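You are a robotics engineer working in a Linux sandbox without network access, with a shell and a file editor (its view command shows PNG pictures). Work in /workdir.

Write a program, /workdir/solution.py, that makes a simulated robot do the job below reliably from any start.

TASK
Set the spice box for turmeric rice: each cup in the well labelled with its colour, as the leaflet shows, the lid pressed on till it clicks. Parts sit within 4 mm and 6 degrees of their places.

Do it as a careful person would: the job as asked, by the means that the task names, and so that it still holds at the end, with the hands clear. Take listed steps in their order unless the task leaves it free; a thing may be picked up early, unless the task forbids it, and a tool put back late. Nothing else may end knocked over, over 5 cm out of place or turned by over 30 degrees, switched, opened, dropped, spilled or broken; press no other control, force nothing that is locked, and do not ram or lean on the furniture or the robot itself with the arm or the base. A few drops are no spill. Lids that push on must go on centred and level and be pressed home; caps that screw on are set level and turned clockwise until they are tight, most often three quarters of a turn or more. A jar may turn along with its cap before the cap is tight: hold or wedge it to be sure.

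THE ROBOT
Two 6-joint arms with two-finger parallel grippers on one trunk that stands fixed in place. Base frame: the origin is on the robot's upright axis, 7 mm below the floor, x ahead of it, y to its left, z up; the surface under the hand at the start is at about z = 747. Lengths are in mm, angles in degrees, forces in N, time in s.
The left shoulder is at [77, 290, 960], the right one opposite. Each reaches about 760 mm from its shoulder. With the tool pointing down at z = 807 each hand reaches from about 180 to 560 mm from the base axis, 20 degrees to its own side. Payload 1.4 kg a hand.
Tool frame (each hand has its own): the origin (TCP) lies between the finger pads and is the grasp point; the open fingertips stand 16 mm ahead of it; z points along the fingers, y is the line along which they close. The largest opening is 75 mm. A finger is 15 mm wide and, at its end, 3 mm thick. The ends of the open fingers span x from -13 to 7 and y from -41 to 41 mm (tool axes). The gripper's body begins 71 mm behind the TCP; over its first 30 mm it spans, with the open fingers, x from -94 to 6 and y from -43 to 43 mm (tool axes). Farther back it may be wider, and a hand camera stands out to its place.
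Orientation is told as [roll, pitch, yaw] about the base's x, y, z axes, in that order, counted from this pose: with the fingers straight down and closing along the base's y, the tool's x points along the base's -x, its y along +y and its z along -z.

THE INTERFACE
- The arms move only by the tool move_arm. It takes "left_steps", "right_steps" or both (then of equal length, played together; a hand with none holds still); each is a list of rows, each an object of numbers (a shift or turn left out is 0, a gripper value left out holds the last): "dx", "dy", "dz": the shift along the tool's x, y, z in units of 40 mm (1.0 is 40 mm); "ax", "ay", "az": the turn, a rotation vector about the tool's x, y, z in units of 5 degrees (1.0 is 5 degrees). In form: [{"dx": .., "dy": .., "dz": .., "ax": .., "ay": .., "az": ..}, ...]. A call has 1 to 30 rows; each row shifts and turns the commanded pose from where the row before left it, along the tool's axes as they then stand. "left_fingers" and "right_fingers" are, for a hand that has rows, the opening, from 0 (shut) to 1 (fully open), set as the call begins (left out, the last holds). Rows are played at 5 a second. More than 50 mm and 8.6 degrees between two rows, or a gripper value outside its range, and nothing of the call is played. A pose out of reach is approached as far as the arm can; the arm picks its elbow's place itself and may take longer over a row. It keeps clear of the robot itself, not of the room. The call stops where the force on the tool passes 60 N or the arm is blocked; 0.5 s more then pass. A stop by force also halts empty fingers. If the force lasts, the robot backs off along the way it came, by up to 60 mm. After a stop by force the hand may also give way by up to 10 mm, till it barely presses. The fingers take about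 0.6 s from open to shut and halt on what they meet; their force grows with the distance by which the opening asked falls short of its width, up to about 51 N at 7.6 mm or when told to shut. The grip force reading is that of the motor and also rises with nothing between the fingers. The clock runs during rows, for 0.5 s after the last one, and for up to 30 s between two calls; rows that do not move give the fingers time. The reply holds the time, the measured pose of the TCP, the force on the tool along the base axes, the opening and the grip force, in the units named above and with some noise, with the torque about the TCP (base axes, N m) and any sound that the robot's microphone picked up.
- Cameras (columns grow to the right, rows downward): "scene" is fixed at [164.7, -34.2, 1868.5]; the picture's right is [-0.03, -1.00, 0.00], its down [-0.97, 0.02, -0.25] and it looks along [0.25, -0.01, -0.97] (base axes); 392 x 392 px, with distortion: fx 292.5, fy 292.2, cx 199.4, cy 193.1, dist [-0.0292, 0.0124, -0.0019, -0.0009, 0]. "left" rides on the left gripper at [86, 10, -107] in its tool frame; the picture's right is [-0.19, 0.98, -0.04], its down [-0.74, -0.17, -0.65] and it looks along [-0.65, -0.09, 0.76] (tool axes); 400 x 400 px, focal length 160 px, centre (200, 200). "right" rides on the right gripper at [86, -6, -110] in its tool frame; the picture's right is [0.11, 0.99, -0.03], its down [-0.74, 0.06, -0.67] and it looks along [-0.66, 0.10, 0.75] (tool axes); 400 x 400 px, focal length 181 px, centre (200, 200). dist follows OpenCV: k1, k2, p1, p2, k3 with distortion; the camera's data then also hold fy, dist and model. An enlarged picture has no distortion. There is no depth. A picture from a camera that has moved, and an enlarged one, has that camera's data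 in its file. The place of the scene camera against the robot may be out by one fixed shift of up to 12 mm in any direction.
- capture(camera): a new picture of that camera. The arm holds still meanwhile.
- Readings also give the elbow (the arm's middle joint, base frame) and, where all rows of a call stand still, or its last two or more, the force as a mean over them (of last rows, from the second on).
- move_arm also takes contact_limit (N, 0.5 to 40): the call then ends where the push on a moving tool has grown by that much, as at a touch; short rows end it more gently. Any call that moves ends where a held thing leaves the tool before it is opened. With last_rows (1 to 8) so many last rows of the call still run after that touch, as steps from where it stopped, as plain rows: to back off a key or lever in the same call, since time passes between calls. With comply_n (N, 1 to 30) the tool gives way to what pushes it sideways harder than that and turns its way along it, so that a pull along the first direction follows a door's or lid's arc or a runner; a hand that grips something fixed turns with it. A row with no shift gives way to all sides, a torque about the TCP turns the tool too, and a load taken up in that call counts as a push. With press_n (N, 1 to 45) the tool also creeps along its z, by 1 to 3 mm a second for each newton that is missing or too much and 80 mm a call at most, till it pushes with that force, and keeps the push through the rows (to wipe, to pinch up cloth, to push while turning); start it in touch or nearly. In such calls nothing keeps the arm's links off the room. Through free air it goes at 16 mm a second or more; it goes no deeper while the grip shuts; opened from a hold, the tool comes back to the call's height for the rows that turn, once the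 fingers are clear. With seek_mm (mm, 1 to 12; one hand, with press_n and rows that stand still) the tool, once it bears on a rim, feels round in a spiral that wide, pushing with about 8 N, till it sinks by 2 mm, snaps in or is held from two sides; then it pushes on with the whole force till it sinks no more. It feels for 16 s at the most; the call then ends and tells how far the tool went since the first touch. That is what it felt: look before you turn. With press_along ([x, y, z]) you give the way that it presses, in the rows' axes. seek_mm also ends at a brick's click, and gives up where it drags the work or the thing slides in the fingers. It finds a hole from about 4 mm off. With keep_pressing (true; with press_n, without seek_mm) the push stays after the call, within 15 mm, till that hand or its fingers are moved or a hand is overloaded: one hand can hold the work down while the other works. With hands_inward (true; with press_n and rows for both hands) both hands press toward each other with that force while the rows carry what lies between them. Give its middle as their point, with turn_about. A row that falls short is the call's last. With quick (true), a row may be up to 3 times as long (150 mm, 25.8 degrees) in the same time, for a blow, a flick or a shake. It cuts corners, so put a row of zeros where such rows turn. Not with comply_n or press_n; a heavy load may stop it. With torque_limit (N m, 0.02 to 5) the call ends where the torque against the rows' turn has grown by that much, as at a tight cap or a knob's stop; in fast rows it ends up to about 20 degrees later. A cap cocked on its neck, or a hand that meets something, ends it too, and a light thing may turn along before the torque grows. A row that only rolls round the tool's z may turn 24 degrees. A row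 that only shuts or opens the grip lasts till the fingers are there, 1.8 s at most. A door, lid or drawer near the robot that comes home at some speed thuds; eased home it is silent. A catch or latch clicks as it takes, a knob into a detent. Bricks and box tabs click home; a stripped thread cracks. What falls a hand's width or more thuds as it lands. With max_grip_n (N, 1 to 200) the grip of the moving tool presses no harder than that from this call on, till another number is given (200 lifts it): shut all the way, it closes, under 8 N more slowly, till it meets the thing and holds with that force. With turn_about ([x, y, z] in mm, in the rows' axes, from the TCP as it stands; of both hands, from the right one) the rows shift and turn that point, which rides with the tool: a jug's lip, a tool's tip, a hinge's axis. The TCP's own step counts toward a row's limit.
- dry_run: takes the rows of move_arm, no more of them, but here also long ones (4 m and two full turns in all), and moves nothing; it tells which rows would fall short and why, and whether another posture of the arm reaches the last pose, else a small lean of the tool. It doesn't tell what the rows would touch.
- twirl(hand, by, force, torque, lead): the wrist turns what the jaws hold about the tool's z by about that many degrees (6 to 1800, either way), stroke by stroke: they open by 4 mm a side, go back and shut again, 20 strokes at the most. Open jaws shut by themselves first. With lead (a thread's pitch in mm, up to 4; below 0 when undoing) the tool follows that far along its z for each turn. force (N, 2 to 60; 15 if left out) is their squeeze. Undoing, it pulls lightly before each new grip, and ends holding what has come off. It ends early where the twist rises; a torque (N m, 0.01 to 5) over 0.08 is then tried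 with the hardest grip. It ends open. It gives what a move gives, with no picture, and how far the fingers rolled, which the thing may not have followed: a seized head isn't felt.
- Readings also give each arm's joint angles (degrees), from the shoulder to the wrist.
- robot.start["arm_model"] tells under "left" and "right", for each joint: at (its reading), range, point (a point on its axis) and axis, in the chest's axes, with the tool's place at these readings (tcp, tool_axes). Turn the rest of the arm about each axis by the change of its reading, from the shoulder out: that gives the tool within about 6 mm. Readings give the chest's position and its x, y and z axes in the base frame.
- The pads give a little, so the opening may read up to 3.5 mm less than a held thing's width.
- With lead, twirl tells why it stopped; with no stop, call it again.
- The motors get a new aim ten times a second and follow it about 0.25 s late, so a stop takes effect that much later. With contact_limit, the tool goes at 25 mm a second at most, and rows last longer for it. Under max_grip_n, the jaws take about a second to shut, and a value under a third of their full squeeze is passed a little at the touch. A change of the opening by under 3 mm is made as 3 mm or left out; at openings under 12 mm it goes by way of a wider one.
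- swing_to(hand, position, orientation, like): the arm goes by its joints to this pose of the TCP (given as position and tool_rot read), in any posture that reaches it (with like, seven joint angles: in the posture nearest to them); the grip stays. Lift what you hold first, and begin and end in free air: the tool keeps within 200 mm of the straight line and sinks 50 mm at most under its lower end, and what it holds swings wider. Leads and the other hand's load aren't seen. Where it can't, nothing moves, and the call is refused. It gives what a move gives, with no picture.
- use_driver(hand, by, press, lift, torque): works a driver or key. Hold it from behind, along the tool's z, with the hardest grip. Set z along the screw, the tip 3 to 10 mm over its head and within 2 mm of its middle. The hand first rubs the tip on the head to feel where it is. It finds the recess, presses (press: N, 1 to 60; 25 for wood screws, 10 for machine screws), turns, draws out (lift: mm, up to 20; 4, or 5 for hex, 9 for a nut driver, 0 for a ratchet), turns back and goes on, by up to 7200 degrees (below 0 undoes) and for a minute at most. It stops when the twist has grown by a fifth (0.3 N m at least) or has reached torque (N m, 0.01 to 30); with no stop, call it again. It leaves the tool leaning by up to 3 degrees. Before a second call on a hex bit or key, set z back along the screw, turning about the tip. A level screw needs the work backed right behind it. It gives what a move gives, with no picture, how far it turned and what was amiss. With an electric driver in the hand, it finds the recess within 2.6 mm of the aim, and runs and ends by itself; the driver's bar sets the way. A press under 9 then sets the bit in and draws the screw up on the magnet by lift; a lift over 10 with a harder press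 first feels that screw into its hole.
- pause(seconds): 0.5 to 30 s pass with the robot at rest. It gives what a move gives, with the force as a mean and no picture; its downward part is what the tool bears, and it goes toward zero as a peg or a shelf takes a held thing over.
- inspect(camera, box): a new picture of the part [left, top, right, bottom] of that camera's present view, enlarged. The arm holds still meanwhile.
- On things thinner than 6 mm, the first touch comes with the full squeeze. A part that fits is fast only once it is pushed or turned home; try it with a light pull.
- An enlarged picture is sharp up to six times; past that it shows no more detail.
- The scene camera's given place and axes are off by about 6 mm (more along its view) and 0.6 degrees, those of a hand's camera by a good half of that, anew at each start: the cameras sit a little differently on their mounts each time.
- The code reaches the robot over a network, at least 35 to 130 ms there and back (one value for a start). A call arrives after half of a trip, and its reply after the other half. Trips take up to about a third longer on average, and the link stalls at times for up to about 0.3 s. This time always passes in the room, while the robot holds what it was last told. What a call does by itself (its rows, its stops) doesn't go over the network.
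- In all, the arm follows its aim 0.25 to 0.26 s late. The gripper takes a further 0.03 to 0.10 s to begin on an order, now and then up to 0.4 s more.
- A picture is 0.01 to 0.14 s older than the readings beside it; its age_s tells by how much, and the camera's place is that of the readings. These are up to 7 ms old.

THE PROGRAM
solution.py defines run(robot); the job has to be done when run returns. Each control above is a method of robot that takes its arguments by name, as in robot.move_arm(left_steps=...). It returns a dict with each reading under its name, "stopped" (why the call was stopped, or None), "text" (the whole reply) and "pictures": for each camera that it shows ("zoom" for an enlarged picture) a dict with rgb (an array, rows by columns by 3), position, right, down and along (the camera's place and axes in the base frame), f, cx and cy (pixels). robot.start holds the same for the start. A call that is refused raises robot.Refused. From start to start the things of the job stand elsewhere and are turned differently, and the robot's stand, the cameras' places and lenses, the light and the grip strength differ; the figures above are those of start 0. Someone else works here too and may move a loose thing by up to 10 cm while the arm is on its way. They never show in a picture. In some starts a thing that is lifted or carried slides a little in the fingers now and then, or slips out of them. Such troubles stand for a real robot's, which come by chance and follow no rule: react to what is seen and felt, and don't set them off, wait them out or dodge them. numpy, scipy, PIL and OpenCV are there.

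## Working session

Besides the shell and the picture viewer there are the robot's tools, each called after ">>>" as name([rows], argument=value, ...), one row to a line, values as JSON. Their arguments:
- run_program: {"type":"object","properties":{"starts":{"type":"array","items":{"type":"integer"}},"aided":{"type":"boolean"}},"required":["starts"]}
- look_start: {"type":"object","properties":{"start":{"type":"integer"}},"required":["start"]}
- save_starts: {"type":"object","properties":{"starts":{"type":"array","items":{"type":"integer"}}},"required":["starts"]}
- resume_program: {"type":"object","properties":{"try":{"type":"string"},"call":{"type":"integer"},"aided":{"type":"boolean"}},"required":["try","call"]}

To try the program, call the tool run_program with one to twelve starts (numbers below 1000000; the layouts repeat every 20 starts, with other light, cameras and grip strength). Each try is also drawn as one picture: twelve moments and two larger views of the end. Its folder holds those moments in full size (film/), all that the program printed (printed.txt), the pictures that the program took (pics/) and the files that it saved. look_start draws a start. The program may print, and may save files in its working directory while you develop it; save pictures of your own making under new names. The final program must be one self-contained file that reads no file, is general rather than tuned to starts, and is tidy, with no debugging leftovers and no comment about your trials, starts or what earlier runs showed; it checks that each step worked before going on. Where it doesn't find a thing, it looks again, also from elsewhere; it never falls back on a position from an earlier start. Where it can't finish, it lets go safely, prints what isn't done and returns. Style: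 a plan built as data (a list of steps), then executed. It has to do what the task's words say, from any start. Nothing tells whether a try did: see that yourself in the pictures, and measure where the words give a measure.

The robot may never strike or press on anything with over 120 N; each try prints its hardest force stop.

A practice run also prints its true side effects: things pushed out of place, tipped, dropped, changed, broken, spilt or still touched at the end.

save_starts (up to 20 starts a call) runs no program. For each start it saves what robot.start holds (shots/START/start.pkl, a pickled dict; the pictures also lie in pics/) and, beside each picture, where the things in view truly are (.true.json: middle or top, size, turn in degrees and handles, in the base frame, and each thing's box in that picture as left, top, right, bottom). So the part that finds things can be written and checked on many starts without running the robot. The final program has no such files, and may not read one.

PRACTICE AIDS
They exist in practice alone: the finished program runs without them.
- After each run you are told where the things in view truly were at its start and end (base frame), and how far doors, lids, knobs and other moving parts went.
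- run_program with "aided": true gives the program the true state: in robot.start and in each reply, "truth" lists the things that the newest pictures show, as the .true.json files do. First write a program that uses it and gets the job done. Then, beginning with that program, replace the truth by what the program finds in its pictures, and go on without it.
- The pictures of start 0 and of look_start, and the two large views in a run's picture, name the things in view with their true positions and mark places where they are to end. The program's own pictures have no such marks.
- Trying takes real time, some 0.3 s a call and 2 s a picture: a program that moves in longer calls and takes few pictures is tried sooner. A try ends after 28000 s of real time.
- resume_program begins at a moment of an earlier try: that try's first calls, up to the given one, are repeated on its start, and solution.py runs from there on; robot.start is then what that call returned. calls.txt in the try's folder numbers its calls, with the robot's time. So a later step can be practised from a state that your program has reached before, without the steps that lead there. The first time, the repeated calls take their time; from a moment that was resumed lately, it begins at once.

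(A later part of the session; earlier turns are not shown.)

View /tmp/m.png

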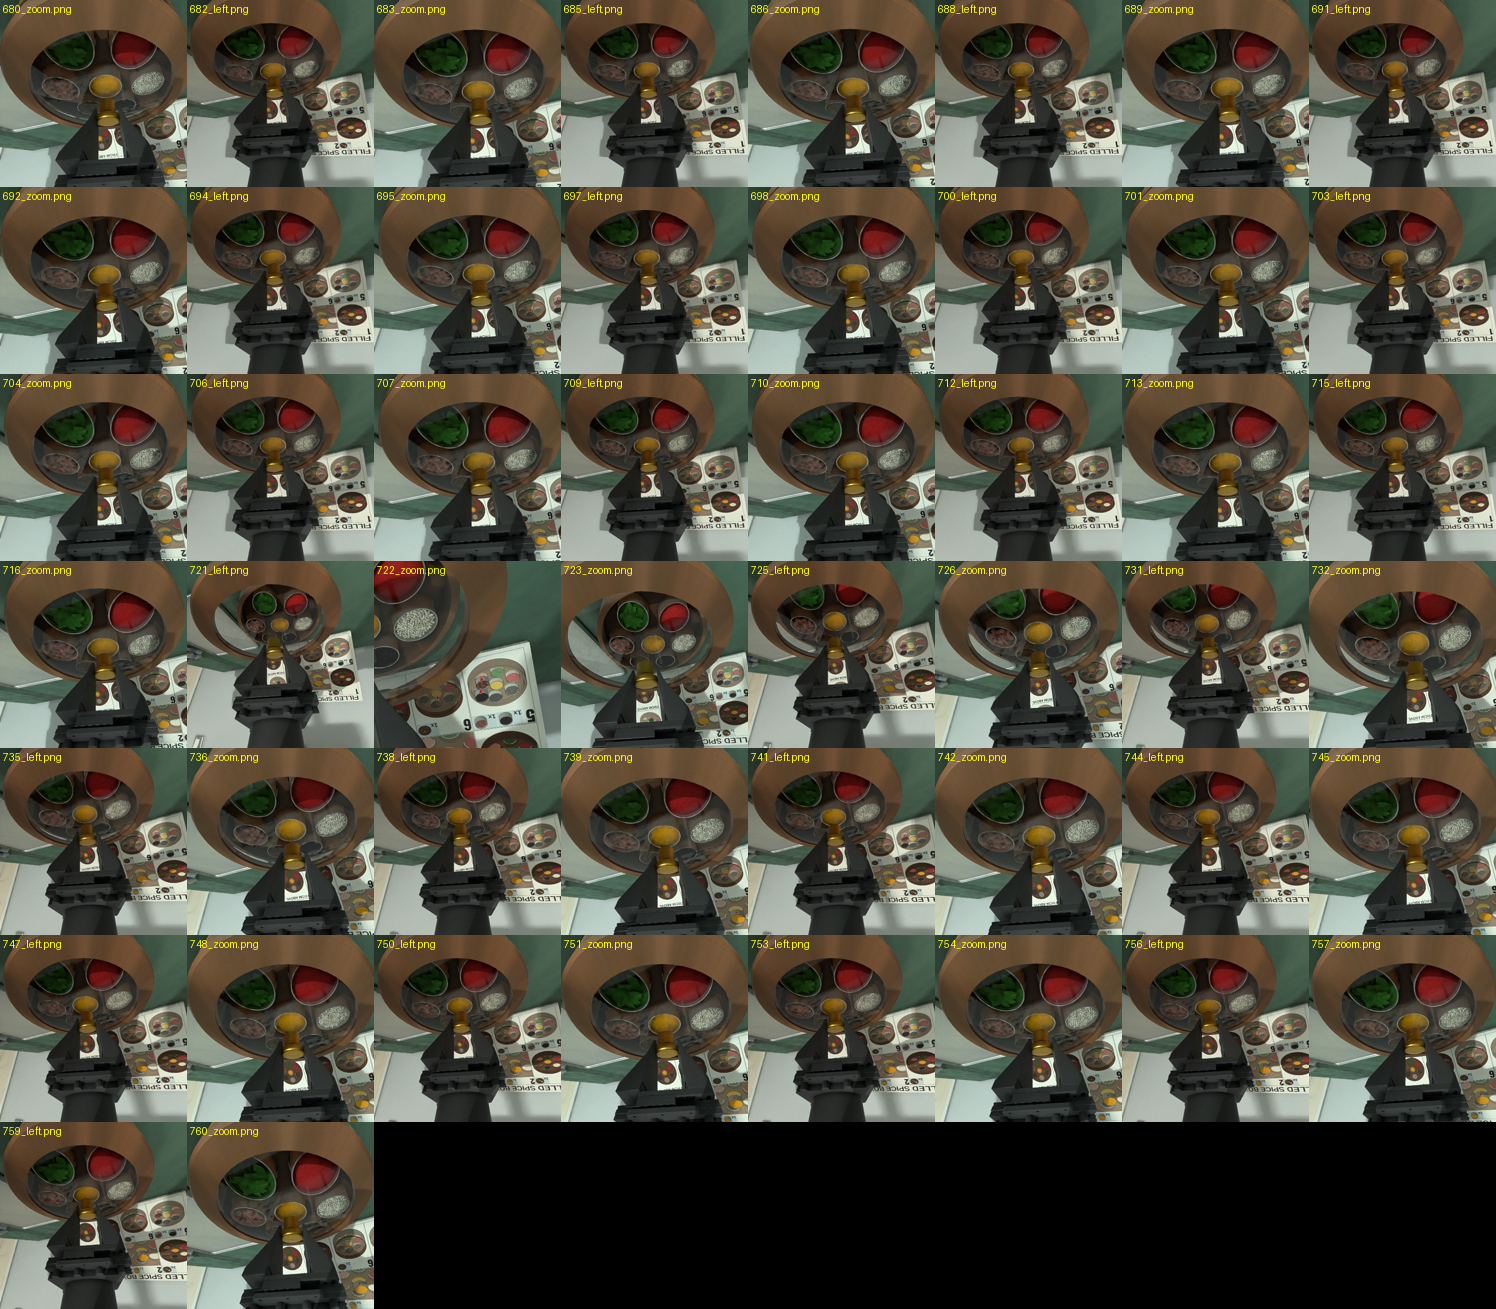

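```bash
cd /workdir && md5sum solution.py dev/sol_032.py && wc -l solution.py && python -m py_compile solution.py && echo compiled && ls -d runs/032_* && grep -nE "open\(|np\.load|imread|imwrite|pickle|truth|\.save\(" solution.py; ls runs/032_start228 runs/032_start258
```

```text
3e69e20f571d8b97de2c67b0d1ffdde5  solution.py
3e69e20f571d8b97de2c67b0d1ffdde5  dev/sol_032.py
2004 solution.py
compiled
runs/032_start222
runs/032_start223
runs/032_start224
runs/032_start225
runs/032_start226
runs/032_start227
runs/032_start228
runs/032_start229
runs/032_start230
runs/032_start231
runs/032_start238
runs/032_start258
runs/032_start228:
calls.txt
film
film.png
pics
printed.txt
solution.py

runs/032_start258:
calls.txt
film
film.png
pics
printed.txt
solution.py
```

View /workdir/runs/032_start228/film.png

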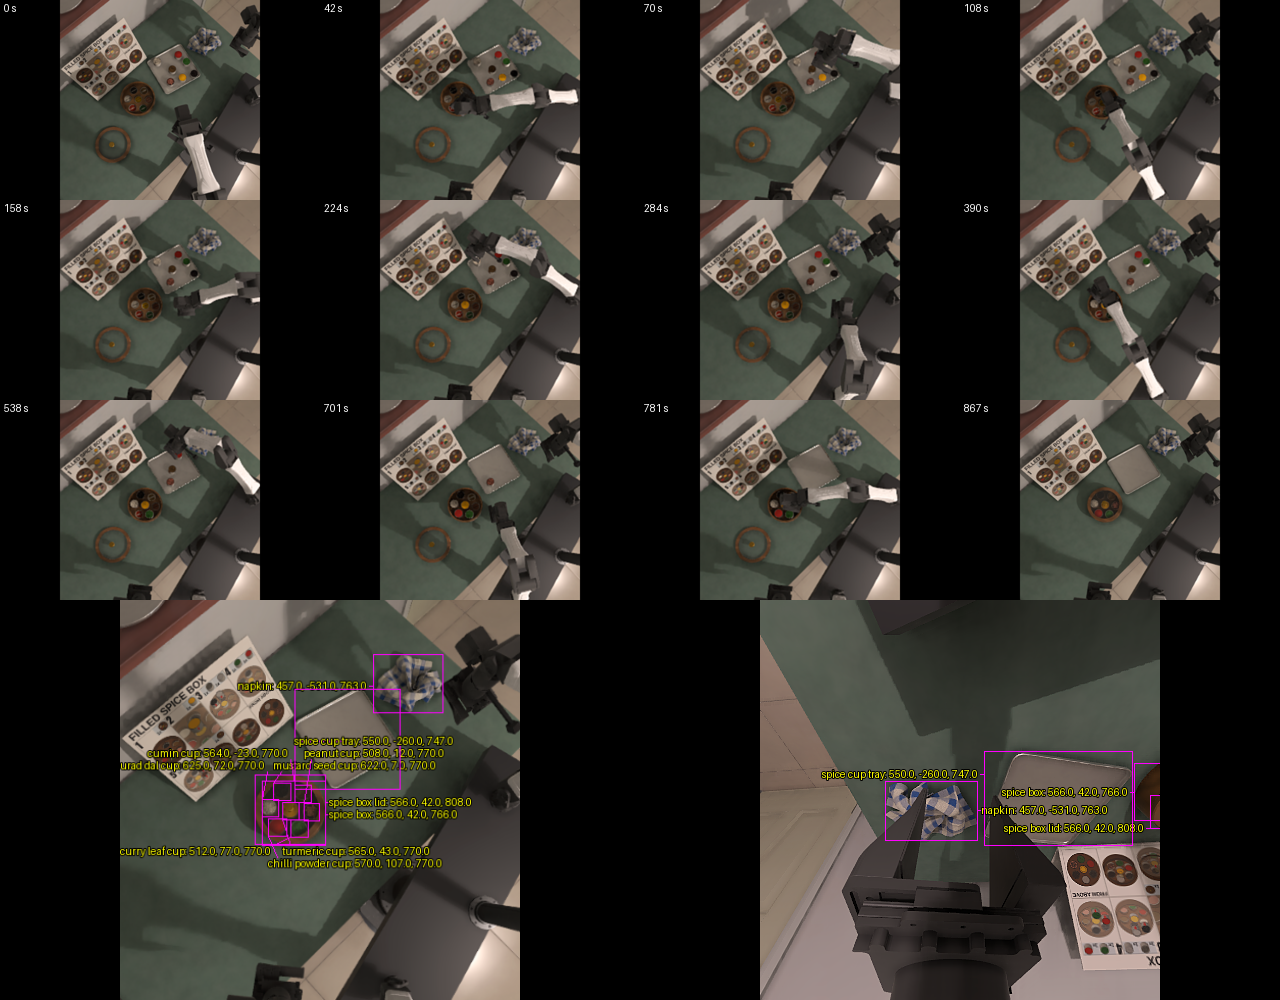

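```bash
cd /workdir && for d in runs/032_*; do echo "== $d"; cat $d/printed.txt | cut -c1-200 | head -30; done; sed -n 1,60p dev/chk.py
```

```text
== runs/032_start222
The spice box is set and its lid has clicked.
== runs/032_start223
The spice box is set and its lid has clicked.
== runs/032_start224
put the turmeric cup in its well: the right arm was stopped: stopped in row 2 (right hand): the held thing left the tool; the commanded pose is now the measured one
put the urad dal cup in its well: the cup is not where it was
put the chilli powder cup in its well: the cup did not go down into its well
put the chilli powder cup in its well: the cup did not go down into its well
put the chilli powder cup in its well: the cup did not go down into its well
The spice box is set and its lid has clicked.
== runs/032_start225
put the urad dal cup in its well: the left arm was stopped: stopped in row 6 (left hand): the held thing left the tool; the commanded pose is now the measured one
The spice box is set and its lid has clicked.
== runs/032_start226
put the urad dal cup in its well: the right arm was stopped: stopped in row 1 (right hand): the held thing left the tool; the commanded pose is now the measured one
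The spice box is set and its lid has clicked.
== runs/032_start227
The spice box is set and its lid has clicked.
== runs/032_start228
The spice box is set and its lid has clicked.
== runs/032_start229
The spice box is set and its lid has clicked.
== runs/032_start230
put the mustard seed cup in its well: the right arm was stopped: stopped in row 5 (right hand): the held thing left the tool; the commanded pose is now the measured one
put the cumin cup in its well: the right arm was stopped: stopped in row 2 (right hand): the held thing left the tool; the commanded pose is now the measured one
The spice box is set and its lid has clicked.
== runs/032_start231
The spice box is set and its lid has clicked.
== runs/032_start238
The spice box is set and its lid has clicked.
== runs/032_start258
put the chilli powder cup in its well: the cup is not where it was
press the lid on till it clicks: the box is not where it was
The spice box is set and its lid has clicked.
# reads "box x y z turn | turmeric | mustard | urad | chilli | curry | peanut | cumin | lid" rows from stdin
import sys, numpy as np
for line in sys.stdin:
    if not line.strip(): continue
    v = np.array(line.split(), float); n, box, turn = v[0], v[1:4], v[4]; P = v[5:].reshape(8, 3) - box
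    ring = P[1:7]; r = np.linalg.norm(ring[:, :2], axis=1).mean()
    a = np.radians(turn + 90 + 60 * np.arange(6))
    err = np.linalg.norm(ring[:, :2] - r * np.c_[np.cos(a), np.sin(a)], axis=1)
    print(int(n), 'pitch %.1f' % r, 'worst cup %.1f' % max(err.max(), np.hypot(*P[0, :2])), 'cup z', sorted(set(P[:7, 2])), 'lid xy %.1f z %.0f (z/pitch %.3f)' % (np.hypot(*P[7, :2]), P[7, 2], P[7, 2] / r))
```

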